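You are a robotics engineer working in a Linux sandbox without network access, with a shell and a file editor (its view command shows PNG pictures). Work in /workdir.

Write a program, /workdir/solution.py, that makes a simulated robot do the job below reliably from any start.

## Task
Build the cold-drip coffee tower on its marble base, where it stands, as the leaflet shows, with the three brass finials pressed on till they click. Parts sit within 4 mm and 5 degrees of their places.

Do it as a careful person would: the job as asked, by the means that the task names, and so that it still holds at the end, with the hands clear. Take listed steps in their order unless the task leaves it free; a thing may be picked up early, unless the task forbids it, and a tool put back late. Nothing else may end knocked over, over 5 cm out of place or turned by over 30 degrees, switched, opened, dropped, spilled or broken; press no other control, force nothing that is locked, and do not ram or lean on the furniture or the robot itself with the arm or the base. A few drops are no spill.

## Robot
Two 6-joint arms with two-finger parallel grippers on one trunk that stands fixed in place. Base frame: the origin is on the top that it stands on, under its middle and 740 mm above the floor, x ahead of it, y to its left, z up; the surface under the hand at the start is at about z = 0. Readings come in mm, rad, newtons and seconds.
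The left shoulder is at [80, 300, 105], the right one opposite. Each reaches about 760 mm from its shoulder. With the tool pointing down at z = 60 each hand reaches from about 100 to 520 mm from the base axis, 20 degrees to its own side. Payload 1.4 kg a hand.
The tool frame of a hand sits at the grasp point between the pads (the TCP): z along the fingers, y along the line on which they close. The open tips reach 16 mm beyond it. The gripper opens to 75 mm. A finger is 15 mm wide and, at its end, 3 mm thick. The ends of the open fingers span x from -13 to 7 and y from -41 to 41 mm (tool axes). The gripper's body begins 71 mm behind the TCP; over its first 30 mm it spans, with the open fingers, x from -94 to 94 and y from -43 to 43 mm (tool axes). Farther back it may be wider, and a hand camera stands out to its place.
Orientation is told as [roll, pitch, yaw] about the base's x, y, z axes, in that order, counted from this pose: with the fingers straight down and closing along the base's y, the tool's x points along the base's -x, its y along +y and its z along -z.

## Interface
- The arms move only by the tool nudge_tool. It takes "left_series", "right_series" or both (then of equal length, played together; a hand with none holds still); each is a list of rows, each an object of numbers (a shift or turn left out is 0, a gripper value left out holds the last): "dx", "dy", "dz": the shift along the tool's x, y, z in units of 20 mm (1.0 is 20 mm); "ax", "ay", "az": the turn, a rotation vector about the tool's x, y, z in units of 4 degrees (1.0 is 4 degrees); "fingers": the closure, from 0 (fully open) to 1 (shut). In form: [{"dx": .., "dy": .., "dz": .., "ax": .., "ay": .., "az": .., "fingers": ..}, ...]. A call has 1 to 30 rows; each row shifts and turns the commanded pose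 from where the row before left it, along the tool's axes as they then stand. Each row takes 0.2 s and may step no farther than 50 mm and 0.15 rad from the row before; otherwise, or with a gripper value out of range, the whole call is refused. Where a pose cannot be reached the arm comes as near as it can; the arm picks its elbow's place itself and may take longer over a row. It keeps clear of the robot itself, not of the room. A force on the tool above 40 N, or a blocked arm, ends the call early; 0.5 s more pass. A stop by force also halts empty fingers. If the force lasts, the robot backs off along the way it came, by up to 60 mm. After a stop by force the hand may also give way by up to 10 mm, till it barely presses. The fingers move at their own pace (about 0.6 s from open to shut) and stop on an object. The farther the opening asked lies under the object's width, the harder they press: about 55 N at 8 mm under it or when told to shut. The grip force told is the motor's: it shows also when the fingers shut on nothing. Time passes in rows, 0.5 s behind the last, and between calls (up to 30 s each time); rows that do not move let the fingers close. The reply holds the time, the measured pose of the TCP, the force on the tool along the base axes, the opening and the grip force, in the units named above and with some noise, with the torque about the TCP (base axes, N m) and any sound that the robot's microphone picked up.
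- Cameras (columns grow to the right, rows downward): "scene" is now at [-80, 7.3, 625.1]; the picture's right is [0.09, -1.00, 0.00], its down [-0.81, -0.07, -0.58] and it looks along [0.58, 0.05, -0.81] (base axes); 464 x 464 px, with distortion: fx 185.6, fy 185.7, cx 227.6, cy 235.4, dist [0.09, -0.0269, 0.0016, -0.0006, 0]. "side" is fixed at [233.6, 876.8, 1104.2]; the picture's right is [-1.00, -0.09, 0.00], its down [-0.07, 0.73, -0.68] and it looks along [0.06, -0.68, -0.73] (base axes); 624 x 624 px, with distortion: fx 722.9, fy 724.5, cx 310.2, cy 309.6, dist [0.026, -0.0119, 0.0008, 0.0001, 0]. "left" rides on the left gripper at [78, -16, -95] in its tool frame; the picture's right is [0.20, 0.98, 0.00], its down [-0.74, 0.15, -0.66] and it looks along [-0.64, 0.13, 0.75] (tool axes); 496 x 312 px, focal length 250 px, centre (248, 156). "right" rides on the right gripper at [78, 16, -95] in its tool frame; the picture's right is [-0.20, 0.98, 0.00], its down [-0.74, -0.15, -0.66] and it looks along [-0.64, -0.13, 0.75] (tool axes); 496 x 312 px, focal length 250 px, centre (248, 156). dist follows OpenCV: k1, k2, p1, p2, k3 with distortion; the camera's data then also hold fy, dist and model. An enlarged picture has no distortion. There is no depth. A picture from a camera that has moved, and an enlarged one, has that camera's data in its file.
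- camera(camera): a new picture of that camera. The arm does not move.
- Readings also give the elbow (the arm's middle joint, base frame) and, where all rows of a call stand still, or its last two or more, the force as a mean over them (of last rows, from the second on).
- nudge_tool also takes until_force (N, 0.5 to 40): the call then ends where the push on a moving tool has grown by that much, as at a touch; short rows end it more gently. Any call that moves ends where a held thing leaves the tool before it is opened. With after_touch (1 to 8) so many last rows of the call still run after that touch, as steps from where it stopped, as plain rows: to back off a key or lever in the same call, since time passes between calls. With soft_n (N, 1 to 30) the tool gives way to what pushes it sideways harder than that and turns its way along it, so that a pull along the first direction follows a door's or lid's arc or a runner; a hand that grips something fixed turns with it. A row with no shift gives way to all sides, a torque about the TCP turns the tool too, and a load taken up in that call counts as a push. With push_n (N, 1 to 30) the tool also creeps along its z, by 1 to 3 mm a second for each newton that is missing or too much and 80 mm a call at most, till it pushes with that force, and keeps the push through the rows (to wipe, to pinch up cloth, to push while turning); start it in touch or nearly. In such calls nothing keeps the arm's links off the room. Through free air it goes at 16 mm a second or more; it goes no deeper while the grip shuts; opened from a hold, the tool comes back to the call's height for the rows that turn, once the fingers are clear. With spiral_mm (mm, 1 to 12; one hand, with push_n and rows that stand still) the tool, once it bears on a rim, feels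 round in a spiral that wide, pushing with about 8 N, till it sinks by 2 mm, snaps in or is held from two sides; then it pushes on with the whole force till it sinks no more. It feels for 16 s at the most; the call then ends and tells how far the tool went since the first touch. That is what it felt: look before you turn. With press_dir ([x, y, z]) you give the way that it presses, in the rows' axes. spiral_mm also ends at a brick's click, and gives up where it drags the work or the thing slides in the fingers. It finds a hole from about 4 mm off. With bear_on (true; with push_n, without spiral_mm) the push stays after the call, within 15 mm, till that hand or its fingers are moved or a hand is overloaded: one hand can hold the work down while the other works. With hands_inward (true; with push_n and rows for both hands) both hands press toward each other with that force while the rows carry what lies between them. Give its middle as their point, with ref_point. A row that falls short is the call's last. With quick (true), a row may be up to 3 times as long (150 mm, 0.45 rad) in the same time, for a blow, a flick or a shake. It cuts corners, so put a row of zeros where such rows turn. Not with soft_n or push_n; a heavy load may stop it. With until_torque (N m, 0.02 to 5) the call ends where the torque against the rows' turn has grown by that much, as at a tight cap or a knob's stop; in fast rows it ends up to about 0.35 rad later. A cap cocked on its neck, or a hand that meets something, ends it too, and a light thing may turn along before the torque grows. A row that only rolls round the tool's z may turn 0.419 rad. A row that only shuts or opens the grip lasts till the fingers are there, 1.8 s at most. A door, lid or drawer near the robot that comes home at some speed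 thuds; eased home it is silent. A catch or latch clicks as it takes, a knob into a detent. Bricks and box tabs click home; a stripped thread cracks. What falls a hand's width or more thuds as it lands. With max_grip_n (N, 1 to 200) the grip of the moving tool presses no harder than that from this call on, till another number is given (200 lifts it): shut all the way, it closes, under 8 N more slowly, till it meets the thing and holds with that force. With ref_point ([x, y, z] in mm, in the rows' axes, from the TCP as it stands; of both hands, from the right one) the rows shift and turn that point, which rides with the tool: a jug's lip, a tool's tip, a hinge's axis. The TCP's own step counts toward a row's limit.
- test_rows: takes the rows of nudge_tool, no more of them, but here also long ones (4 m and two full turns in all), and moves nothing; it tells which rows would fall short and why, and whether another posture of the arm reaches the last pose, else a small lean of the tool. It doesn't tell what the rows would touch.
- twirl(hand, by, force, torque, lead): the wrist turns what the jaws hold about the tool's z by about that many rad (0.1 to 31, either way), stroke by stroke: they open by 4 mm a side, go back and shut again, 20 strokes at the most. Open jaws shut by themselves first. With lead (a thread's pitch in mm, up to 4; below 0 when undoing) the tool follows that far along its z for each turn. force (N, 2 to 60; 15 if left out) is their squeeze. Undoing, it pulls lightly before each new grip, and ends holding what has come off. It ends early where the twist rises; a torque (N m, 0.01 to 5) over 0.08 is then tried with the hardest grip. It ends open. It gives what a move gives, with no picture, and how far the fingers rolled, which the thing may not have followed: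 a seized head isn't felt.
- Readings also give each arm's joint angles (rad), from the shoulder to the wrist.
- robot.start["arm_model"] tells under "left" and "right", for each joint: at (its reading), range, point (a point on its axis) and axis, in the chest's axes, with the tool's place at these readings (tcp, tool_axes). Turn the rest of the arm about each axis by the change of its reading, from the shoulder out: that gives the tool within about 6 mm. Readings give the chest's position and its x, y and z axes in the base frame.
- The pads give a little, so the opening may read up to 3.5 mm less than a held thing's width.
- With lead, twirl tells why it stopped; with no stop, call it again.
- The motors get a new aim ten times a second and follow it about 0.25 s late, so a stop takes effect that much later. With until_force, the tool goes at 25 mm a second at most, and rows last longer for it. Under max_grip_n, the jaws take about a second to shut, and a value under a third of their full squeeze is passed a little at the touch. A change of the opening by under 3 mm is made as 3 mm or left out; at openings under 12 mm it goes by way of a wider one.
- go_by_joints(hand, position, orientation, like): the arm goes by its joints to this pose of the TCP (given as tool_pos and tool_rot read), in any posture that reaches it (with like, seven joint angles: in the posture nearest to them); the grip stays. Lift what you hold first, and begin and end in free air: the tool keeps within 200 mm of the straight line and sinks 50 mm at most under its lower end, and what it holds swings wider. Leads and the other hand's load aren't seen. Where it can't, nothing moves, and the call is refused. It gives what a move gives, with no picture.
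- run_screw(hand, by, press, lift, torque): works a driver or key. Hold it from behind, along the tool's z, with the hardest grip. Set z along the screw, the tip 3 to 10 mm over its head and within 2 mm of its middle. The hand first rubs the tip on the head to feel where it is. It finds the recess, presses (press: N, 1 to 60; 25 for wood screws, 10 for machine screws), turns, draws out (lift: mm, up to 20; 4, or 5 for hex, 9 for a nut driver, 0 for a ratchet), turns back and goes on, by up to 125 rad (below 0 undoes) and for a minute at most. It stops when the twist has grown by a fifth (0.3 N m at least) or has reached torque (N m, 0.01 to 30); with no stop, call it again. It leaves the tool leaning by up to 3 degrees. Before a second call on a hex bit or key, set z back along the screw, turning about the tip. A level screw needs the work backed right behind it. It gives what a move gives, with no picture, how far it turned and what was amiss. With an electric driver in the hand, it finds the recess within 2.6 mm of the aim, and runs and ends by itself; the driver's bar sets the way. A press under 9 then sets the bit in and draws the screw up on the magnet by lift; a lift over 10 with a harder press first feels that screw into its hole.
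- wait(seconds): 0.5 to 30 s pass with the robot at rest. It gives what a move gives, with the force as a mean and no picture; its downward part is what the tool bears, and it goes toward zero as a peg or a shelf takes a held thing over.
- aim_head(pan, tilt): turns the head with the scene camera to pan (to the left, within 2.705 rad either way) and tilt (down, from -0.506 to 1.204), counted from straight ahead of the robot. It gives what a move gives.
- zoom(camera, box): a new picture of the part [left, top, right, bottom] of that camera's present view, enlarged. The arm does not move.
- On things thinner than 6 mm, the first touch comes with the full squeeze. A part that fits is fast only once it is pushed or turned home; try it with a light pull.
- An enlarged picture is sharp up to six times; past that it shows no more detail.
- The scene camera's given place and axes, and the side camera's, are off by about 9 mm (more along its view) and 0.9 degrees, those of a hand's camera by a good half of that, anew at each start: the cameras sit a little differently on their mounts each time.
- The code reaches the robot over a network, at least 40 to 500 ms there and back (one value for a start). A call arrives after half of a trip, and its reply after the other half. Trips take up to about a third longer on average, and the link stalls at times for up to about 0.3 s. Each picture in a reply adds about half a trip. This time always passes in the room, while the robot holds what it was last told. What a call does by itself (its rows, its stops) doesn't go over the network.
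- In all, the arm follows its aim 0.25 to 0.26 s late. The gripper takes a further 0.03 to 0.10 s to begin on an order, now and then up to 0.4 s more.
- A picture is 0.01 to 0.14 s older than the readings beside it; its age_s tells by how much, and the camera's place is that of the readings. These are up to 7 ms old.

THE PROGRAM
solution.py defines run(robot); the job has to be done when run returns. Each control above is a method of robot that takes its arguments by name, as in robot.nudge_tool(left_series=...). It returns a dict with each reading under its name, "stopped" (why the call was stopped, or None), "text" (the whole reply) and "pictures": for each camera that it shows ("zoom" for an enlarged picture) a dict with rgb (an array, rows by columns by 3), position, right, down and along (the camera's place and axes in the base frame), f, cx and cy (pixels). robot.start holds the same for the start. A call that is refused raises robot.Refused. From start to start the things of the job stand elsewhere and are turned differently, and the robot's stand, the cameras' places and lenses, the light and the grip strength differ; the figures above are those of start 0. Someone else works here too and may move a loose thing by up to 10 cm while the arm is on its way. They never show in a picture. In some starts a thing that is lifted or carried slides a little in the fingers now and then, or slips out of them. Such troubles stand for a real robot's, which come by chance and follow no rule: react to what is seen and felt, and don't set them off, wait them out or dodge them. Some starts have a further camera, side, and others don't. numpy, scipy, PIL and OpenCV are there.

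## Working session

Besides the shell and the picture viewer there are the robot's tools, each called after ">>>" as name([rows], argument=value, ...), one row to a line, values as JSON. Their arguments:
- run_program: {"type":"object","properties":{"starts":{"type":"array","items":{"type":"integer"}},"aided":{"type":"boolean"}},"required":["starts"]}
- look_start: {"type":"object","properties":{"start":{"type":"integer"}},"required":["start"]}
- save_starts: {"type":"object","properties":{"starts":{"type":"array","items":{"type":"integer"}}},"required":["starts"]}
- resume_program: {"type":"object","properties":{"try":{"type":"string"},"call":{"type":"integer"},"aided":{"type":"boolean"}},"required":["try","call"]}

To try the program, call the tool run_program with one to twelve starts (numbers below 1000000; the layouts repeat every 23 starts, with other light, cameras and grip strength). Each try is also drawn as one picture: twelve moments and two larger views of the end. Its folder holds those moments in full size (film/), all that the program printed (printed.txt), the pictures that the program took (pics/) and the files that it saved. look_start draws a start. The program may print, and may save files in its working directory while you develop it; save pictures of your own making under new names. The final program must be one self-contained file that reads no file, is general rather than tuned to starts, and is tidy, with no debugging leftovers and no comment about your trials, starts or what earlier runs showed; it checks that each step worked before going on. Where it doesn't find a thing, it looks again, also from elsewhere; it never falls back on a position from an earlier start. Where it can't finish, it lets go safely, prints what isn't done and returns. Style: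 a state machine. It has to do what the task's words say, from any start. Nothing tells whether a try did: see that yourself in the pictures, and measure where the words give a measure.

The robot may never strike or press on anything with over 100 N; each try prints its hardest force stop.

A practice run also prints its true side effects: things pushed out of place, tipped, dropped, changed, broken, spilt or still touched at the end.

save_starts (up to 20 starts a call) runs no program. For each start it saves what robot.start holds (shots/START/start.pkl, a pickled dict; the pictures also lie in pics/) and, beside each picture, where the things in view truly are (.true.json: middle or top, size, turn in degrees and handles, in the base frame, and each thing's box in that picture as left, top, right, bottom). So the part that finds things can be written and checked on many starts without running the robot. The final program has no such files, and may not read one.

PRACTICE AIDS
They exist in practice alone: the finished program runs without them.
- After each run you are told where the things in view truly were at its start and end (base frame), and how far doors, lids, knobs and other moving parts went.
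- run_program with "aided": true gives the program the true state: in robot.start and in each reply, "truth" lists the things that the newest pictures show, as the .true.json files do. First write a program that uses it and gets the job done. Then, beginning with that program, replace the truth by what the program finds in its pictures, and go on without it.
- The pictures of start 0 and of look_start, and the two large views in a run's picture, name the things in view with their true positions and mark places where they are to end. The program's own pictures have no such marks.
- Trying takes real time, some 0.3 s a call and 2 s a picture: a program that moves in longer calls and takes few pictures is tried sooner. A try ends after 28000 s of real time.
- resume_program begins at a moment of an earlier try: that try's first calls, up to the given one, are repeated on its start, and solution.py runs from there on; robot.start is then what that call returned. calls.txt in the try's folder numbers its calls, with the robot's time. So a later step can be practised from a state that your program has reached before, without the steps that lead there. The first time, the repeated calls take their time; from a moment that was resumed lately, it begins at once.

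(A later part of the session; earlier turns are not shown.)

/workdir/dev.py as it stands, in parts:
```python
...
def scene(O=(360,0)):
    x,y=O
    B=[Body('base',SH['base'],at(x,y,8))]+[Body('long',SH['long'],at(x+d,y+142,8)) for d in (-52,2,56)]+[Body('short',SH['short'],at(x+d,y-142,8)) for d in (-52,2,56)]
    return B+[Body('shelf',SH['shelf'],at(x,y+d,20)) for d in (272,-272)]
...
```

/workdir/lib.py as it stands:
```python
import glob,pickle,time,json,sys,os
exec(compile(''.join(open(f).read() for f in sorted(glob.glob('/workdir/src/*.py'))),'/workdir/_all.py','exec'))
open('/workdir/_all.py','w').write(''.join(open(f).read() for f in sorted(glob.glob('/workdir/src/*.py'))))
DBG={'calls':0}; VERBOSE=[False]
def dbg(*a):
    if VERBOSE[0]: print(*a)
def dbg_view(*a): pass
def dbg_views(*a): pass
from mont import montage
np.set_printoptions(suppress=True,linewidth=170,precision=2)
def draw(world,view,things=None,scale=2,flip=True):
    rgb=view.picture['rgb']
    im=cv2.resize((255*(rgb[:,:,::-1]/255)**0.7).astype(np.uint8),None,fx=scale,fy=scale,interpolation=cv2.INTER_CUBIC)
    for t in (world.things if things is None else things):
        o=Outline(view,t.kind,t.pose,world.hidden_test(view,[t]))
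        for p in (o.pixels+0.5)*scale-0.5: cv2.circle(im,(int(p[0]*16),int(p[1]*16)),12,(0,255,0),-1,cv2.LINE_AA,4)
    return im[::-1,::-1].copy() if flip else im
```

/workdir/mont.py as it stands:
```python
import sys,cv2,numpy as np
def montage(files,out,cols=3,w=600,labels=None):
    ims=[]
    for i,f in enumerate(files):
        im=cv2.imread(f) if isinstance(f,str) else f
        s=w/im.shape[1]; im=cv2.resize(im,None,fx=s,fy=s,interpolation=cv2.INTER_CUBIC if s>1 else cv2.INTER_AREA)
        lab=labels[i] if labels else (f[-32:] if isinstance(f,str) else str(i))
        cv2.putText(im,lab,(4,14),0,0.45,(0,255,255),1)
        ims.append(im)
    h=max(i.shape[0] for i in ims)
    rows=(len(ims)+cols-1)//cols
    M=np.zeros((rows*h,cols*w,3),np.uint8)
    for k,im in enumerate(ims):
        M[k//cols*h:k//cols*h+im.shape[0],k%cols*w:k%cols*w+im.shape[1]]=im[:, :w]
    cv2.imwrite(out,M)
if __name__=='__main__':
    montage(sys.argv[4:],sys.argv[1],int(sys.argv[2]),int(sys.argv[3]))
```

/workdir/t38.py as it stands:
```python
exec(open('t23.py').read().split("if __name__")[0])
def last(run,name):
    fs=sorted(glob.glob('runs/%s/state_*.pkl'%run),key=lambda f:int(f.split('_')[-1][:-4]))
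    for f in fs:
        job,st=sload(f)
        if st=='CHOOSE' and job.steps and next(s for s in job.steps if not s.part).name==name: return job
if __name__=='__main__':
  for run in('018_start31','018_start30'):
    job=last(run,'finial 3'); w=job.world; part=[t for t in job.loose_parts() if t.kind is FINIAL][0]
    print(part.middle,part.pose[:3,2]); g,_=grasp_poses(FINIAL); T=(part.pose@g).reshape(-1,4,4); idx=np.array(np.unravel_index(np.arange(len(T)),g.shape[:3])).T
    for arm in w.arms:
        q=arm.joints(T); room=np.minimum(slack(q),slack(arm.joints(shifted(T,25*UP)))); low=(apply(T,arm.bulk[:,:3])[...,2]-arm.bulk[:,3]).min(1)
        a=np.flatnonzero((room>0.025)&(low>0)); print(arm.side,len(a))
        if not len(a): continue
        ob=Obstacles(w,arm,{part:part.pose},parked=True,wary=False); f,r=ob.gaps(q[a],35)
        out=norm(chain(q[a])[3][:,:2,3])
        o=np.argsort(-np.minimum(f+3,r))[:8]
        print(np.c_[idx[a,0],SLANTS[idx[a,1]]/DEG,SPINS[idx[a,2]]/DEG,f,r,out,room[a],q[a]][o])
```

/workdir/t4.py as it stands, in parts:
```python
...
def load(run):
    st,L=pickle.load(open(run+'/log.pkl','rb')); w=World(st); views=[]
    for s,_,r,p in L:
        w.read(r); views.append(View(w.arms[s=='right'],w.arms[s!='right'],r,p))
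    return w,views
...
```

View /workdir/v/m1.png

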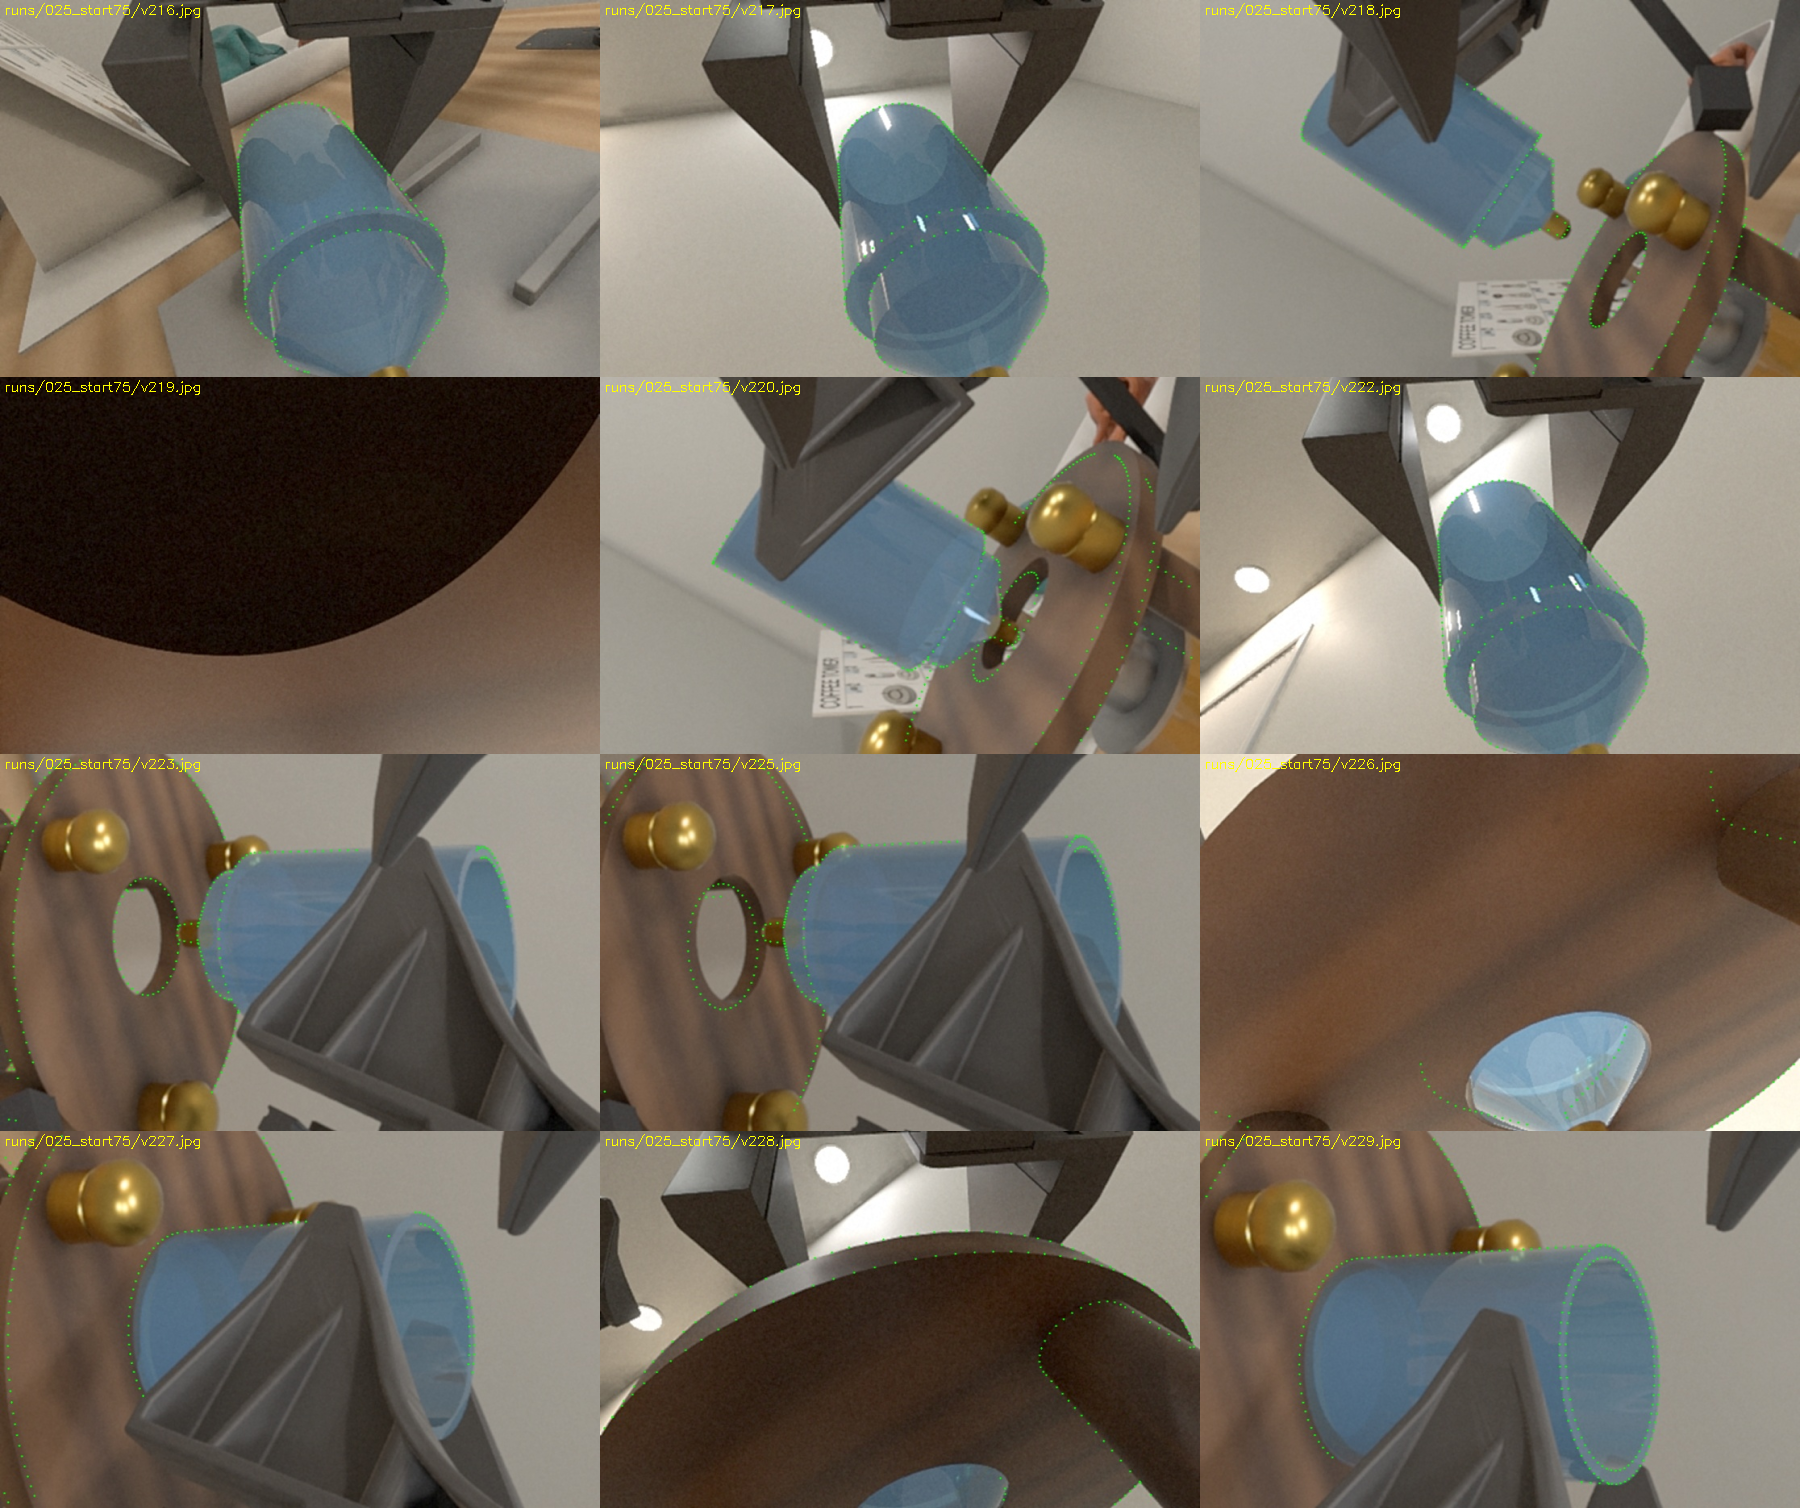

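```bash
cd /workdir/runs/025_start98 && grep -n "SETBACK\|^water tank\|^lid\|^drip" log.txt | cut -c1-150| head -30; n=$(grep -n "^water tank" log.txt | head -1 | cut -d: -f1); sed -n "$((n)),$((n+50))p" log.txt | cut -c1-170
```

```text
421:drip screen right cost 3.3 slant 45 from [ 503. -343.   18.] [ 0.01 -0.    1.  ] rest False
755:water tank right cost 5.0 slant 105 from [ 475. -270.   35.] [-0.28 -0.96  0.  ] rest False
800:SETBACK water tank the part does not go into its place
831:SETBACK water tank the part does not go into its place
865:SETBACK water tank the part does not go into its place
892:water tank right cost 1.1 slant 70 from [ 211. -198.   27.] [0.02 1.   0.01] rest False
908:SETBACK water tank the right arm was stopped on its way
940:SETBACK water tank no grasp serves
949:SETBACK water tank no grasp serves
958:SETBACK water tank no grasp serves
967:SETBACK water tank no grasp serves
water tank right cost 5.0 slant 105 from [ 475. -270.   35.] [-0.28 -0.96  0.  ] rest False
[REACH] t=1310 cpu=313 call=764
   RELOCK 0.5944563386315778 [27.13  3.53  4.04  0.02 -0.02 -0.11]
   v212 r lock 0.59 water:0.76
[GRASP] t=1327 cpu=314 call=769
   steer [-15.  -22.5  11.2] [ 0.4 -0.8 -8. ]
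   steer [2.  0.3 2.2] [-0.  -0.5 -1. ]
   steer [  7.9  -2.1 -20.9] [-0.  -0.5 -1. ]
   v213 r lock 0.66 water:0.72
   steer [  3.    0.6 -16.3] [ 0.1  0.  -0.9]
   steer [ 1.3 -0.3 -1.1] [ 0.1 -0.2 -0.9]
   steer [ 1.2 -0.  -1.1] [ 0.1 -0.2 -0.8]
   gap 55.7 for 56
   steer [ 0.  0. 46.] [0. 0. 0.]
   steer [ 3.4 -0.3  7.1] [ 0.  -1.5 -0.1]
   steer [ 0.2 -0.3  2.2] [ 0.  -0.5 -0. ]
   v214 r lock None water:0.76
   in hand [ 0.8  0.4 -1.3] [-0.2  0.4 -0. ] gap 55.7
[CARRY] t=1342 cpu=315 call=781
   v215 r lock None water:0.80
   RELOCK 0.6965531421337618 [11.24  3.42  3.19 -0.01 -0.07 -0.06]
   WIDE water tank 0.35 0.79 [10.6  1.9 -6.3] [4.6 3.8 0.6] 
   v216 l lock 0.7 shelf:0.81 water:0.79 short:0.78
   offset [15.2 -2.6 68.5] [ 9.  -0.1 -1.8] F [-0.21 -2.11  3.9 ] doubt 1.19
   v217 l lock 0.77 shelf:0.81 water:0.64
   offset [15.4  1.8 68.5] [ 8.5 -0.1 -1.4] F [-0.37 -1.66  4.  ] doubt 0.47
[SEAT] t=1375 cpu=321 call=792
   steer [-15.   11.9 -29.6] [-8.5  0.1  1.4]
   steer [  3.3   3.7 -32.4] [-5.2  3.8  0. ]
   WIDE water tank 0.37 0.79 [-9.7 -4.8  6.1] [-4.  -4.  -0.4] 
   v218 r lock None water:0.79
   RELOCK 0.7625128413608641 [16.33 -1.99  6.29  0.   -0.12 -0.04]
   v219 l lock 0.76 shelf:0.76 water:0.21
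   offset [-7.  -0.2 73.7] [-0.4 -5.6 -0.1] F [-1.04 -0.41  5.75] doubt 1.82
   steer [ 15.7  -0.3 -38.3] [0.4 5.6 0.1]
   steer [  1.8   4.4 -32.3] [-3.6  1.6  0.9]
   steer [  0.8   2.3 -32.2] [-3.3  1.4  0.3]
   steer [  1.6   1.8 -31.9] [-3.7  1.5  0.2]
   aim 61.9 reads [-1.   0.1 66.8] [-1.3  1.8 -0. ] F [-0.5 -0.9  0.5]
   aim 56.9 reads [ 0.9  1.9 67.7] [-0.1  0.7  0. ] F [-0.8 -0.8  3. ]
   push 0.75 reads [ 2.  -0.7 68.5] [-1.5  1.4 -0.7] F [-0.3  0.2  2.7]
   push 1.5 reads [ 2.  -1.  67.5] [-1.8  1.8 -0.6] F [-0.2  0.3  2.8]
   push 3 reads [ 0.2 -2.2 65.9] [-2.   1.9 -1. ] F [-1.3 -1.   4. ]
   push 4.5 reads [-0.1 -2.6 64.3] [-1.9  2.3 -1.3] F [-1.2 -1.8  5.6]
   push 6 reads [-1.  -3.  62.8] [-2.   2.4 -1.5] F [-2.3 -2.4  7.4]
SETBACK water tank the part does not go into its place
[RECOVER] t=1418 cpu=323 call=808
   v220 r lock None water:0.80
[CARRY] t=1422 cpu=323 call=812
   v221 r lock None water:0.79
   RELOCK 0.7903247596514972 [-33.54   8.93   1.33   0.05   0.11   0.02]
```

```bash
cd /workdir/runs/025_start72 && grep -n "SETBACK\|^brew\|^lower\|^long\|^carafe" log.txt | cut -c1-150| head -30; n=$(grep -n "^brew" log.txt | head -1 | cut -d: -f1); sed -n "$((n)),$((n+50))p" log.txt | cut -c1-170; grep "trial brew" log.txt | head -3; cd ../025_start75; sed -n 416,440p log.txt | cut -c1-170
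```

```text
77:carafe left cost 0.7 slant 50 from [478. 173.  53.] [ 0.03 -0.01  1.  ] rest False
117:long post 1 left cost 1.1 slant 50 from [299. 146.  79.] [0.01 0.   1.  ] rest False
157:long post 3 left cost 0.9 slant 60 from [353. 146.  79.] [ 0.01 -0.    1.  ] rest False
196:long post 2 left cost 0.9 slant 60 from [408. 146.  78.] [ 0.01 -0.    1.  ] rest False
234:lower shelf left cost 0.6 slant 40 from [351. 277.  25.] [ 0.01 -0.    1.  ] rest False
275:brew cup left cost 0.5 slant 45 from [496. 340.  53.] [-0.01 -0.01  1.  ] rest False
278:SETBACK brew cup the part is not where it was
288:SETBACK brew cup no grasp serves
297:SETBACK brew cup no grasp serves
306:SETBACK brew cup no grasp serves
316:SETBACK brew cup no grasp serves
325:SETBACK brew cup no grasp serves
334:SETBACK brew cup no grasp serves
343:SETBACK brew cup no grasp serves
353:SETBACK brew cup no grasp serves
brew cup left cost 0.5 slant 45 from [496. 340.  53.] [-0.01 -0.01  1.  ] rest False
[REACH] t=471 cpu=165 call=266
   v080 l lock 0.33 brew:0.15
SETBACK brew cup the part is not where it was
[RECOVER] t=486 cpu=167 call=270
[CHOOSE] t=486 cpu=167 call=270
[FIND] t=486 cpu=167 call=270
   set_280 3
   trial brew cup [17, 9, 9, 9, 7, 25] colour 0.43 (array([434., 285.,  35.]), array([0.75, 0.66, 0.02]))
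   v081 l lock 0.77 brew:0.81
   v082 l lock 0.65 brew:0.76
   v083 l lock 0.77 brew:0.78
[CHOOSE] t=504 cpu=172 call=280
SETBACK brew cup no grasp serves
[RECOVER] t=504 cpu=183 call=280
[CHOOSE] t=504 cpu=183 call=280
[FIND] t=504 cpu=183 call=280
   v084 l lock 0.77 
   set_284 1
   trial brew cup [34, 11, 11, 6, 27, 27] colour 0.37 (array([433., 286.,  37.]), array([0.74, 0.68, 0.01]))
   v085 l lock None 
[CHOOSE] t=525 cpu=186 call=284
SETBACK brew cup no grasp serves
[RECOVER] t=525 cpu=197 call=284
[CHOOSE] t=525 cpu=197 call=284
[FIND] t=525 cpu=197 call=284
   v086 l lock 0.7 
   set_289 1
   trial brew cup [17, 13, 13, 9, 9, 28] colour 0.45 (array([433., 286.,  37.]), array([0.75, 0.66, 0.02]))
   v087 l lock None 
[CHOOSE] t=551 cpu=200 call=289
SETBACK brew cup no grasp serves
[RECOVER] t=551 cpu=211 call=289
[CHOOSE] t=551 cpu=211 call=289
[FIND] t=551 cpu=211 call=289
   v088 l lock 0.77 
   set_293 1
   trial brew cup [17, 9, 4, 9, 13, 18] colour 0.38 (array([459., 307.,  36.]), array([-0.75, -0.66,  0.01]))
   trial brew cup [27, 18, 5, 9, 11, 18] colour 0.38 (array([435., 285.,  36.]), array([0.73, 0.68, 0.01]))
   v089 l lock None 
[CHOOSE] t=571 cpu=215 call=293
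SETBACK brew cup no grasp serves
[RECOVER] t=571 cpu=225 call=293
[CHOOSE] t=571 cpu=225 call=293
[FIND] t=571 cpu=225 call=293
   v090 l lock 0.74 
   set_297 1
   trial brew cup [36, 16, 19, 11, 11, 19] colour 0.41 (array([433., 284.,  37.]), array([ 0.75,  0.67, -0.  ]))
   v091 l lock None 
[CHOOSE] t=590 cpu=228 call=297
SETBACK brew cup no grasp serves
   trial brew cup [26, 26, 25, 25, 25] colour 0.51 (array([494., 341.,  53.]), array([ 0.01, -0.02,  1.  ]))
   trial brew cup [17, 9, 9, 9, 7, 25] colour 0.43 (array([434., 285.,  35.]), array([0.75, 0.66, 0.02]))
   trial brew cup [34, 11, 11, 6, 27, 27] colour 0.37 (array([433., 286.,  37.]), array([0.74, 0.68, 0.01]))
drip screen right cost 2.8 slant 45 from [ 500. -344.   17.] [0. 0. 1.] rest False
[REACH] t=836 cpu=218 call=444
   v125 r lock 0.78 water:0.80 lid:0.80
[GRASP] t=850 cpu=219 call=449
   steer [-0.6  0.9 -1.4] [0.2 0.1 0. ]
   steer [ 11.4 -11.2 -18.4] [0.2 0.1 0. ]
   v126 r lock 0.78 
   steer [  8.   -7.9 -11.8] [ 0.1 -0.1  0.2]
   steer [1.1 0.  0.7] [ 0.  -0.1  0.1]
   steer [ 1.  -0.1  0.6] [ 0.  -0.1  0.1]
   gap 28.0 for 30
   steer [ 0.  0. 19.] [0. 0. 0.]
   steer [ 0.4 -0.4  3.7] [ 0.  -0.5 -0.2]
   v127 r lock 0.7 
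   in hand [ 2.  -0.1 -0.4] [0.3 0.3 0.1] gap 28.0
[CARRY] t=862 cpu=220 call=459
SETBACK drip screen the right arm has no free way
[RECOVER] t=862 cpu=224 call=459
   v128 r lock 0.7 
[CARRY] t=871 cpu=225 call=463
   v129 r lock 0.79 drip:0.80 brew:0.76 shelf:0.86
   v130 l lock 0.67 drip:0.79 brew:0.73 shelf:0.83 long:0.76 long:0.78
   offset [-4.2  3.  19.7] [0.1 0.6 0. ] F [-0.26 -0.28 -1.28] doubt 0.27
[SEAT] t=889 cpu=227 call=471
   steer [ 3.9 -3.  -8.7] [-0.1 -0.6 -0. ]
```

```bash
cd /workdir/runs && for d in *start3 *start26 *start49 *start72; do echo $d; grep -h "trial brew\|^brew cup" $d/log.txt 2>/dev/null | head -3 | cut -c1-150; done; cat 025_start72/printed.txt | head -20; ls 025_start72/film; cd /workdir; python - <<'E'
import json,glob
for s in (3,7,21,26,49,72):
    for f in glob.glob(f'shots/{s}/pics/*scene.true.json')+glob.glob(f'shots/{s}/*scene.true.json'):
        d=json.load(open(f))
        things=d if isinstance(d,list) else d.get('things',d)
        for t in things:
            if 'cup' in str(t.get('name','')): print(s,t)
E
python mont.py v/m1.png 3 600 runs/025_start72/film/0{0,3,5,7,8}*.png runs/025_start72/v08{0,1,2,3}.jpg
```

```text
011_start3
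018_start26
   trial brew cup [29, 29, 29, 28, 28, 0] colour 0.51 (array([498., 341.,  53.]), array([0., 0., 1.]))
brew cup left cost 0.5 slant 45 from [498. 340.  53.] [-0.   -0.01  1.  ] rest False
021_start49
   trial brew cup [28, 28, 28, 28, 28, 0] colour 0.51 (array([497., 342.,  53.]), array([-0.01, -0.02,  1.  ]))
brew cup left cost 0.5 slant 45 from [498. 341.  52.] [-0.01 -0.01  1.  ] rest False
025_start72
   trial brew cup [26, 26, 25, 25, 25] colour 0.51 (array([494., 341.,  53.]), array([ 0.01, -0.02,  1.  ]))
brew cup left cost 0.5 slant 45 from [496. 340.  53.] [-0.01 -0.01  1.  ] rest False
   trial brew cup [17, 9, 9, 9, 7, 25] colour 0.43 (array([434., 285.,  35.]), array([0.75, 0.66, 0.02]))
brew cup: the part is not where it was
brew cup: no grasp serves
brew cup: no grasp serves
brew cup: no grasp serves
brew cup: no grasp serves
brew cup: no grasp serves
brew cup: no grasp serves
brew cup: no grasp serves
brew cup: no grasp serves
Not done: brew cup, filter disc, drip screen, short post 1, short post 2, short post 3, upper shelf, finial 1, finial 2, finial 3, water tank, lid
00_0s.png
01_25s.png
02_53s.png
03_78s.png
04_109s.png
05_181s.png
06_218s.png
07_270s.png
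08_341s.png
09_422s.png
10_546s.png
11_672s.png
3 {'name': 'brew cup', 'centre': [504.0, 334.0, 53.0], 'size': [57.0, 56.0, 90.0], 'yaw': 17.0, 'tilt': 0, 'foot_top_z': [8.0, 98.0], 'box': [142, 345, 169, 382]}
7 {'name': 'brew cup', 'centre': [564.0, 65.0, 45.0], 'size': [57.0, 56.0, 90.0], 'yaw': 171.0, 'tilt': 0, 'foot_top_z': [0.0, 90.0], 'box': [113, 259, 135, 290]}
21 {'name': 'brew cup', 'centre': [511.0, 394.0, 45.0], 'size': [57.0, 56.0, 90.0], 'yaw': -155.0, 'tilt': 0, 'foot_top_z': [0.0, 90.0], 'box': [163, 209, 171, 223]}
```

View /workdir/v/m1.png

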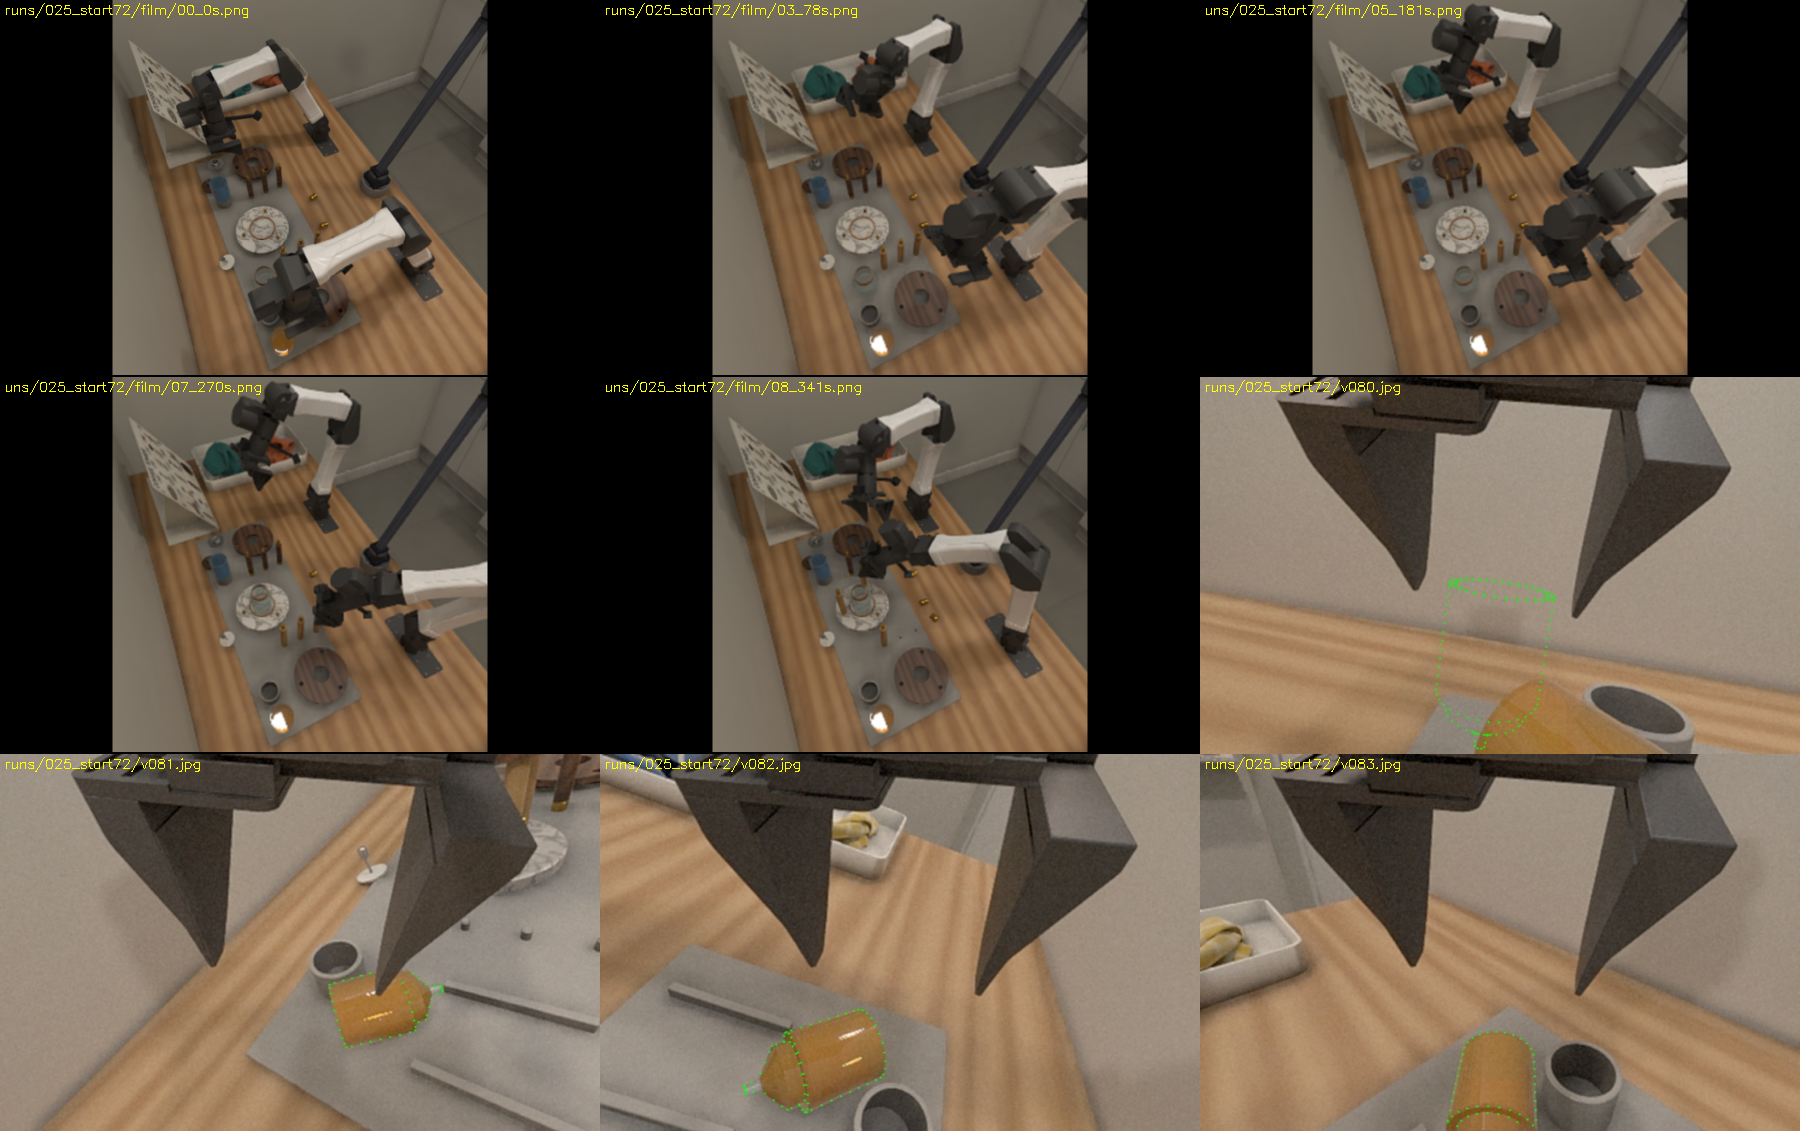

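```bash
cd /workdir && cat t23.py | head -30; cat t51.py; cat t57.py; ls runs/025_start72/state_* runs/025_start75/state_7[67]*  runs/025_start98/state_7[56]*
```

```text
from lib import *
class DbgUnpickler(pickle.Unpickler):
    def persistent_load(self, k): return globals()[k]
def sload(f):
    job,st=DbgUnpickler(open(f,'rb')).load()
    if not hasattr(job,'laden_sag'):
        for a in job.world.arms: a.sag=between(a.nominal(a.q),a.nominal(a.q+a.sag)).clip(*SAG_RANGE)
        job.empty_sag=job.laden_sag=np.zeros(6)
    return job,st
if __name__=='__main__':
    job,st=sload('runs/017_start5/state_693.pkl'); w=job.world
    step=next(s for s in job.steps if not s.part); part=[t for t in job.loose_parts() if t.kind is FINIAL][0]
    print(part.pose, step.seat())
    for t in w.things: print(t.kind.name,t.middle.round(),t.pose[:3,2])
    for arm in w.arms:
        on=arrival(w,arm,part,step.seat(),HANDLING[FINIAL]); s=station(w,arm,part,part.pose)
        print(arm.side,'onward slants',[(round(SLANTS[i]/DEG),round(on[0,i].min(),1)) for i in range(len(SLANTS)) if np.isfinite(on[0,i]).any()])
        print(arm.side,'station slants',[(round(SLANTS[i]/DEG),round(s[0,i].min(),1)) for i in range(len(SLANTS)) if np.isfinite(s[0,i]).any()])
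exec(open('t38.py').read().split("if __name__=='__main__':\n  for run")[0])
job=last('021_start55','finial 3'); w=job.world; part=[t for t in job.loose_parts() if t.kind is FINIAL][0]
print(part.middle,part.pose[:3,2]); g,_=grasp_poses(FINIAL); T=(part.pose@g).reshape(-1,4,4); idx=np.array(np.unravel_index(np.arange(len(T)),g.shape[:3])).T
for arm in w.arms:
    q=arm.joints(T); room=np.minimum(slack(q),slack(arm.joints(shifted(T,25*UP)))); low=(apply(T,arm.bulk[:,:3])[...,2]-arm.bulk[:,3]).min(1)
    a=np.flatnonzero((room>0.0)&(low>0)); print(arm.side,len(a))
    if not len(a): continue
    ob=Obstacles(w,arm,{part:part.pose},parked=True,wary=False); f,r=ob.gaps(q[a],35)
    out=norm(chain(q[a])[3][:,:2,3])
    o=np.argsort(-np.minimum(f+3,r))[:7]
    print(np.c_[idx[a,0],SLANTS[idx[a,1]]/DEG,SPINS[idx[a,2]]/DEG,f,r,out,room[a],q[a],T[a,:3,2]][o])
exec(open('t38.py').read().split("if __name__=='__main__':\n  for run")[0])
import re
for f in glob.glob('runs/0*/rows_*.pkl'):
    (side,cmd),qs,text=pickle.load(open(f,'rb'))
    if 'meet the robot' in text and text.count('left hand out')+text.count('right hand out'):
        a=Arm(side); a.errors*=0; op=float(re.search(side+r'_finger_gap: ([\d.]+)',text).group(1)); g=a.own_gaps(np.array([qs[side=='right'],cmd[-1]]),a.hand_spheres(op)); print(f[5:],g.min(1),g.argmin(1))
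job=last('021_start55','finial 3'); w=job.world; part=[t for t in job.loose_parts() if t.kind is FINIAL][0]
step=next(s for s in job.steps if not s.part); T0=part.local.copy()
for dx in (15,8,0,-5,-10,-15):
    part.local=shifted(T0,[dx,0,0]); t0=time.process_time()
    p=plan_move(w,[part],step.seat(),[]) or plan_detour(w,part,step.seat(),[])
    if not p: print(dx,None); continue
    T=part.pose@p.grasp; q=p.arm.joints(T); g=p.arm.own_gaps(q[None],p.arm.hand_spheres(35))[0]
    print(dx,p.arm.side,round(p.cost,1),T[:3,2],T[:3,1],'own',g.min().round(1),g.argmin(),Obstacles(w,p.arm,{part:part.pose},parked=True,wary=False).gaps(q[None],35),None if p.rest is None else p.rest[:3,2:].T,'cpu',round(time.process_time()-t0))
runs/025_start72/state_116.pkl
runs/025_start72/state_137.pkl
runs/025_start72/state_154.pkl
runs/025_start72/state_173.pkl
runs/025_start72/state_191.pkl
runs/025_start72/state_209.pkl
runs/025_start72/state_226.pkl
runs/025_start72/state_246.pkl
runs/025_start72/state_266.pkl
runs/025_start72/state_270.pkl
runs/025_start72/state_280.pkl
runs/025_start72/state_284.pkl
runs/025_start72/state_289.pkl
runs/025_start72/state_293.pkl
runs/025_start72/state_297.pkl
runs/025_start72/state_301.pkl
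runs/025_start72/state_306.pkl
runs/025_start72/state_310.pkl
runs/025_start72/state_58.pkl
runs/025_start72/state_62.pkl
runs/025_start72/state_67.pkl
runs/025_start72/state_72.pkl
runs/025_start72/state_77.pkl
runs/025_start72/state_98.pkl
runs/025_start75/state_776.pkl
runs/025_start98/state_764.pkl
```

```bash
cd /workdir
cat /tmp/edit1.py | head -12; cat t38.py | head -20; cat lib.py | head -30
```

```text
import re
def sub(f,a,b,n=1):
    s=open('src/'+f).read(); assert s.count(a)>=1,(f,a); assert n==0 or s.count(a)==n,(f,a,s.count(a)); open('src/'+f,'w').write(s.replace(a,b))
# shapes
sub('b_shapes.py',"CUP = vessel(","SHELF_HOLES = Kind('small holes', SHELF.shape[1:])\nCUP = vessel(")
# arm: sag as a twist
sub('c_arm.py','''    def bends(self, q, errors):''','''    def displaced(self, q, x):
        """The joint angles, within their ranges, that twist the tool by x from its pose at q."""
        T = twist(self.nominal(np.clip(q, JOINT_LOW, JOINT_HIGH)), x)
        return np.clip(unchain(inverse(self.foot) @ T), JOINT_LOW + 0.004, JOINT_HIGH - 0.004)

    def learn_sag(self, q, share):
exec(open('t23.py').read().split("if __name__")[0])
def last(run,name):
    fs=sorted(glob.glob('runs/%s/state_*.pkl'%run),key=lambda f:int(f.split('_')[-1][:-4]))
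    for f in fs:
        job,st=sload(f)
        if st=='CHOOSE' and job.steps and next(s for s in job.steps if not s.part).name==name: return job
if __name__=='__main__':
  for run in('018_start31','018_start30'):
    job=last(run,'finial 3'); w=job.world; part=[t for t in job.loose_parts() if t.kind is FINIAL][0]
    print(part.middle,part.pose[:3,2]); g,_=grasp_poses(FINIAL); T=(part.pose@g).reshape(-1,4,4); idx=np.array(np.unravel_index(np.arange(len(T)),g.shape[:3])).T
    for arm in w.arms:
        q=arm.joints(T); room=np.minimum(slack(q),slack(arm.joints(shifted(T,25*UP)))); low=(apply(T,arm.bulk[:,:3])[...,2]-arm.bulk[:,3]).min(1)
        a=np.flatnonzero((room>0.025)&(low>0)); print(arm.side,len(a))
        if not len(a): continue
        ob=Obstacles(w,arm,{part:part.pose},parked=True,wary=False); f,r=ob.gaps(q[a],35)
        out=norm(chain(q[a])[3][:,:2,3])
        o=np.argsort(-np.minimum(f+3,r))[:8]
        print(np.c_[idx[a,0],SLANTS[idx[a,1]]/DEG,SPINS[idx[a,2]]/DEG,f,r,out,room[a],q[a]][o])
import glob,pickle,time,json,sys,os
exec(compile(''.join(open(f).read() for f in sorted(glob.glob('/workdir/src/*.py'))),'/workdir/_all.py','exec'))
open('/workdir/_all.py','w').write(''.join(open(f).read() for f in sorted(glob.glob('/workdir/src/*.py'))))
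DBG={'calls':0}; VERBOSE=[False]
def dbg(*a):
    if VERBOSE[0]: print(*a)
def dbg_view(*a): pass
def dbg_views(*a): pass
from mont import montage
np.set_printoptions(suppress=True,linewidth=170,precision=2)
def draw(world,view,things=None,scale=2,flip=True):
    rgb=view.picture['rgb']
    im=cv2.resize((255*(rgb[:,:,::-1]/255)**0.7).astype(np.uint8),None,fx=scale,fy=scale,interpolation=cv2.INTER_CUBIC)
    for t in (world.things if things is None else things):
        o=Outline(view,t.kind,t.pose,world.hidden_test(view,[t]))
        for p in (o.pixels+0.5)*scale-0.5: cv2.circle(im,(int(p[0]*16),int(p[1]*16)),12,(0,255,0),-1,cv2.LINE_AA,4)
    return im[::-1,::-1].copy() if flip else im
```

```bash
cd /workdir/runs/025_start73 && n=$(grep -n "^long post 2" log.txt | head -1 | cut -d: -f1); sed -n "$((n)),$((n+135))p" log.txt | grep -v "^\[" | cut -c1-130
```

```text
long post 2 left cost 0.9 slant 60 from [371. 247.  78.] [ 0.01 -0.    1.  ] rest False
   v074 l lock 0.8 long:0.89 carafe:0.72 mat:0.81 filter:0.78 shelf:0.83 brew:0.83 marble:0.81
   steer [ 0.5  0.7 -0.7] [-0.2  0.2  0.7]
   steer [ 21.1   0.7 -13. ] [-0.2  0.2  0.7]
   v075 l lock 0.8 long:0.88
   steer [13.2  0.1 -8.3] [-0.1  0.1 -0. ]
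   steer [ 0.4 -0.9  0.8] [ 0.  -0.1 -0.2]
   steer [0.7 0.2 1.1] [-0.1 -0.1 -0. ]
   gap 17.9 for 18.6
   steer [ 0.  0. 25.] [0. 0. 0.]
   steer [ 1.2 -0.6  2.4] [-0.1 -0.3  0. ]
   v076 l lock 0.8 long:0.79
   in hand [-0.1 -0.4 -0.5] [ 0.1 -0.3 -0.1] gap 17.9
   v077 l lock 0.74 long:0.77 marble:0.75
   v078 r lock 0.77 marble:0.71 long:0.86
   offset [ 0.1  1.9 23.3] [0.4 0.1 0.2] F [-0.09  0.52 -1.16] doubt 0.34
   steer [-0.3 -1.4 -6.3] [-0.4 -0.1 -0.2]
   steer [ 0.3  0.8 -0.7] [ 0.  -0.2  0.3]
   v079 l lock 0.73 long:0.75 marble:0.69
   v080 r lock 0.76 marble:0.71 long:0.81
   offset [-0.4 -0.8 17.3] [ 0.1  0.1 -0.2] F [-0.02  0.38 -0.14] doubt 0.29
   steer [ 0.3  0.9 -3.3] [-0.1 -0.1  0.2]
   steer [-0.3 -0.4 -0.6] [-0.  -0.3 -0.1]
   aim 9.6 reads [ 0.2 -1.2 10.4] [-0.2 -0.1  0. ] F [ 0.6 -0.5 -0.1]
   aim 4.6 reads [ 4.8 -2.4 10.5] [-0.6 -1.1  0.2] F [-0.4 -0.2  1.4]
   aim -0.4 reads [ 6.4 -3.6 10.3] [-0.9 -1.7 -0.1] F [-0.5  0.2  3.2]
   push 0.75 reads [-3.5  1.4 10.5] [ 0.4  0.8 -0.1] F [-0.1 -0.3  0.1]
   push 1.5 reads [-3.8  1.3 10.4] [0.2 0.9 0. ] F [ 0.8 -0.4  1.1]
   push 3 reads [-4.1  2.9  9.9] [0.7 0.8 0.3] F [-0.3  0.4  2. ]
   push 4.5 reads [-4.5  3.4  9.6] [0.8 1.  0.3] F [-0.8  0.3  3.5]
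   push 6 reads [-4.5  3.8  9.5] [0.9 1.2 0.5] F [-0.4 -1.1  6. ]
SETBACK long post 2 the part does not go into its place
   v081 l lock 0.74 long:0.77
   v082 l lock 0.76 long:0.78 marble:0.76
   v083 r lock 0.78 marble:0.77 long:0.88
   offset [-0.1 -0.1 23.9] [ 0.2 -0.   0.2] F [ 0.05 -0.22 -0.13] doubt 0.52
   steer [ 0.1  0.4 -6.9] [-0.2  0.  -0.2]
   steer [ 0.8 -0.1  0.5] [-0.1 -0.2 -0.2]
   v084 l lock 0.73 long:0.77 marble:0.69
   v085 r lock 0.78 marble:0.76 long:0.88
   offset [-1.3  0.2 16. ] [0.2 0.2 0.2] F [ 0.02 -0.06 -0.02] doubt 0.35
   steer [ 0.9  0.1 -2. ] [-0.2 -0.2 -0.2]
   steer [ 0.3 -0.4 -0.2] [-0.1 -0.2 -0.3]
   aim 9.2 reads [ 0.6 -0.1  9.3] [-0.1 -0.2 -0. ] F [-0.3  1.3  0.2]
   aim 4.2 reads [ 1.6 -0.4  9.1] [-0.1 -0.5  0.1] F [-3.   2.5  4.5]
   aim -0.8 reads [ 3.9 -1.1  8.8] [-0.6 -0.9 -0.3] F [-6.3  2.4  6.5]
   push 0.75 reads [ 1.2  0.6 10.5] [ 0.1 -0.2 -0.2] F [-1.4  0.8  1. ]
   push 1.5 reads [-0.7 -0.7 10.3] [ 0.1  0.4 -0.3] F [-0.2 -0.1  0.9]
   push 3 reads [-1.   1.3 10. ] [0.3 0.3 0. ] F [0.  0.2 2.6]
   push 4.5 reads [-1.5  1.5  9.7] [0.4 0.6 0.1] F [-0.1 -0.1  3.3]
   push 6 reads [-1.3  1.9  9.3] [0.5 0.6 0.1] F [1.9 0.2 5.3]
SETBACK long post 2 the part does not go into its place
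   v086 l lock 0.75 long:0.79
   v087 l lock 0.77 long:0.78 marble:0.82
   v088 r lock 0.73 long:0.84 marble:0.77
   offset [-0.8  0.  25.4] [0.5 1.2 0.6] F [ 0.1  -0.34 -0.18] doubt 0.32
   steer [-0.8  0.6 -8.4] [-0.5 -1.2 -0.6]
   steer [ 0.2 -0.1  1. ] [-0.2 -0.2 -0.3]
   v089 l lock 0.75 long:0.78 marble:0.71
   v090 r lock 0.72 long:0.83 marble:0.79
   offset [-0.4  0.3 15.4] [0.2 0.3 0.4] F [ 0.68 -0.39  0.  ] doubt 0.26
   steer [ 0.  -0.  -1.4] [-0.2 -0.3 -0.4]
   steer [ 0.2 -0.6  0.5] [-0.1 -0.1 -0. ]
   steer [ 0.4 -0.1  0.7] [-0.1 -0.1  0.1]
   aim 8.3 reads [1.  0.1 9.5] [-0.1  0.  -0.1] F [-0.1 -0.4  1.2]
   aim 3.3 reads [ 1.1 -0.3  9.4] [-0.2 -0.3 -0.1] F [-2.7  2.   4.1]
   aim -1.7 reads [ 4.1 -2.6  9.2] [-0.7 -1.4 -0.1] F [-3.4  1.2  3.3]
   push 0.75 reads [-0.8  0.  10.4] [-0.   0.2  0.2] F [0.2 0.2 0.9]
   push 1.5 reads [-2.7  0.  10.5] [0.1 0.9 0. ] F [0.6 0.3 0.9]
   push 3 reads [-2.3  2.  10.3] [0.4 0.7 0.4] F [0.4 0.9 2.5]
   push 4.5 reads [-3.3  2.4  9.8] [0.5 0.9 0.4] F [0.8 0.3 2.7]
   push 6 reads [-3.2  2.6  9.4] [0.5 0.9 0.5] F [0.1 0.2 5. ]
SETBACK long post 2 the part does not go into its place
   v091 l lock 0.76 long:0.79
   v092 l lock None long:0.79 mat:0.81
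   steer [-2.7 -4.2 -5.9] [-1.8  0.  -0. ]
   steer [-0.3  0.2 -1.8] [-0.3  0.1  0. ]
   v093 l lock None long:0.77 mat:0.81
   v094 r lock 0.76 mat:0.87
   offset [0.1 0.7 7.5] [ 0.4 -0.1 -0. ] F [-0.03 -0.05 -0.15] doubt 1.19
   steer [-0.  -0.2 -4.5] [-0.4  0.1  0. ]
   steer [-0.7 -0.7  0.3] [-0.4 -0.  -0.1]
   steer [ 0.5  0.  -0. ] [ 0.3  0.2 -0.1]
   aim -2.0 reads [ 1.8 -2.6  2.2] [-0.9 -0.3  0.2] F [0.  1.  0.8]
   aim -7.0 reads [ 1.1 -4.8  2. ] [-1.5 -0.4  0.1] F [0.3 0.8 0.7]
   v095 l lock None long:0.78 mat:0.82
   v096 r lock 0.76 mat:0.86
   offset [ 0.  -4.1  2.4] [-1.3 -0.2  0. ] F [-0.03  0.97  1.33] doubt 1.74
   v097 l lock 0.81 long:0.88 mat:0.82
   v098 r lock 0.78 mat:0.87
   offset [ 0.8 -0.6  2.7] [1.1 0.7 0. ] F [ 0.18 -0.9   0.03] doubt 1.12
long post 2 left cost 1.6 slant 55 from [ 158. -243.   73.] [ 0.01 -0.02  1.  ] rest False
   v099 l lock 0.79 long:0.84
   steer [ 0.   1.2 -3.4] [-0.2 -0.4 -0.1]
   steer [-11.3 -18.2 -11.8] [-0.2 -0.4 -0.1]
   v100 l lock 0.84 long:0.85
   steer [-10.7 -13.6  -7. ] [ 0.   0.1 -0.3]
   steer [-0.6 -0.9 -0.5] [-0.   0.  -0.2]
   steer [-0.9  0.   0.5] [0.1 0.1 0. ]
   gap 17.9 for 18.6
   steer [ 0.  0. 25.] [0. 0. 0.]
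   steer [ 0.3 -1.1  6.5] [-1.  -0.3 -0.1]
   steer [-0.4 -0.5  2. ] [-0.4  0.1  0. ]
   v101 l lock None long:0.71
   in hand [-0.8 -1.  -0.3] [ 0.3  0.8 -0.6] gap 17.9
   v102 l lock 0.74 long:0.74 marble:0.73
   v103 r lock 0.73 marble:0.73 long:0.87
   offset [-0.7 -2.2 25.3] [-1.  -2.3 -0.2] F [ 0.47 -0.52 -0.13] doubt 0.49
   steer [ 3.8  0.8 -8.1] [1.  2.3 0.2]
   steer [ 2.1 -1.   0.7] [-0.  -0.5 -0. ]
   v104 l lock 0.74 marble:0.71 long:0.75
   v105 r lock 0.71 marble:0.73 long:0.87
   offset [-0.4 -0.2 15.9] [0.1 0.  0.4] F [-0.2   0.16 -0.47] doubt 0.39
   steer [ 0.4  0.3 -1.9] [-0.1 -0.  -0.4]
   steer [ 0.2 -0.2 -0.6] [ 0.  -0.3 -0.1]
   aim 9.6 reads [0.4 0.1 9.4] [-0.2  0.1  0.1] F [ 0.1  0.3 -0.5]
```

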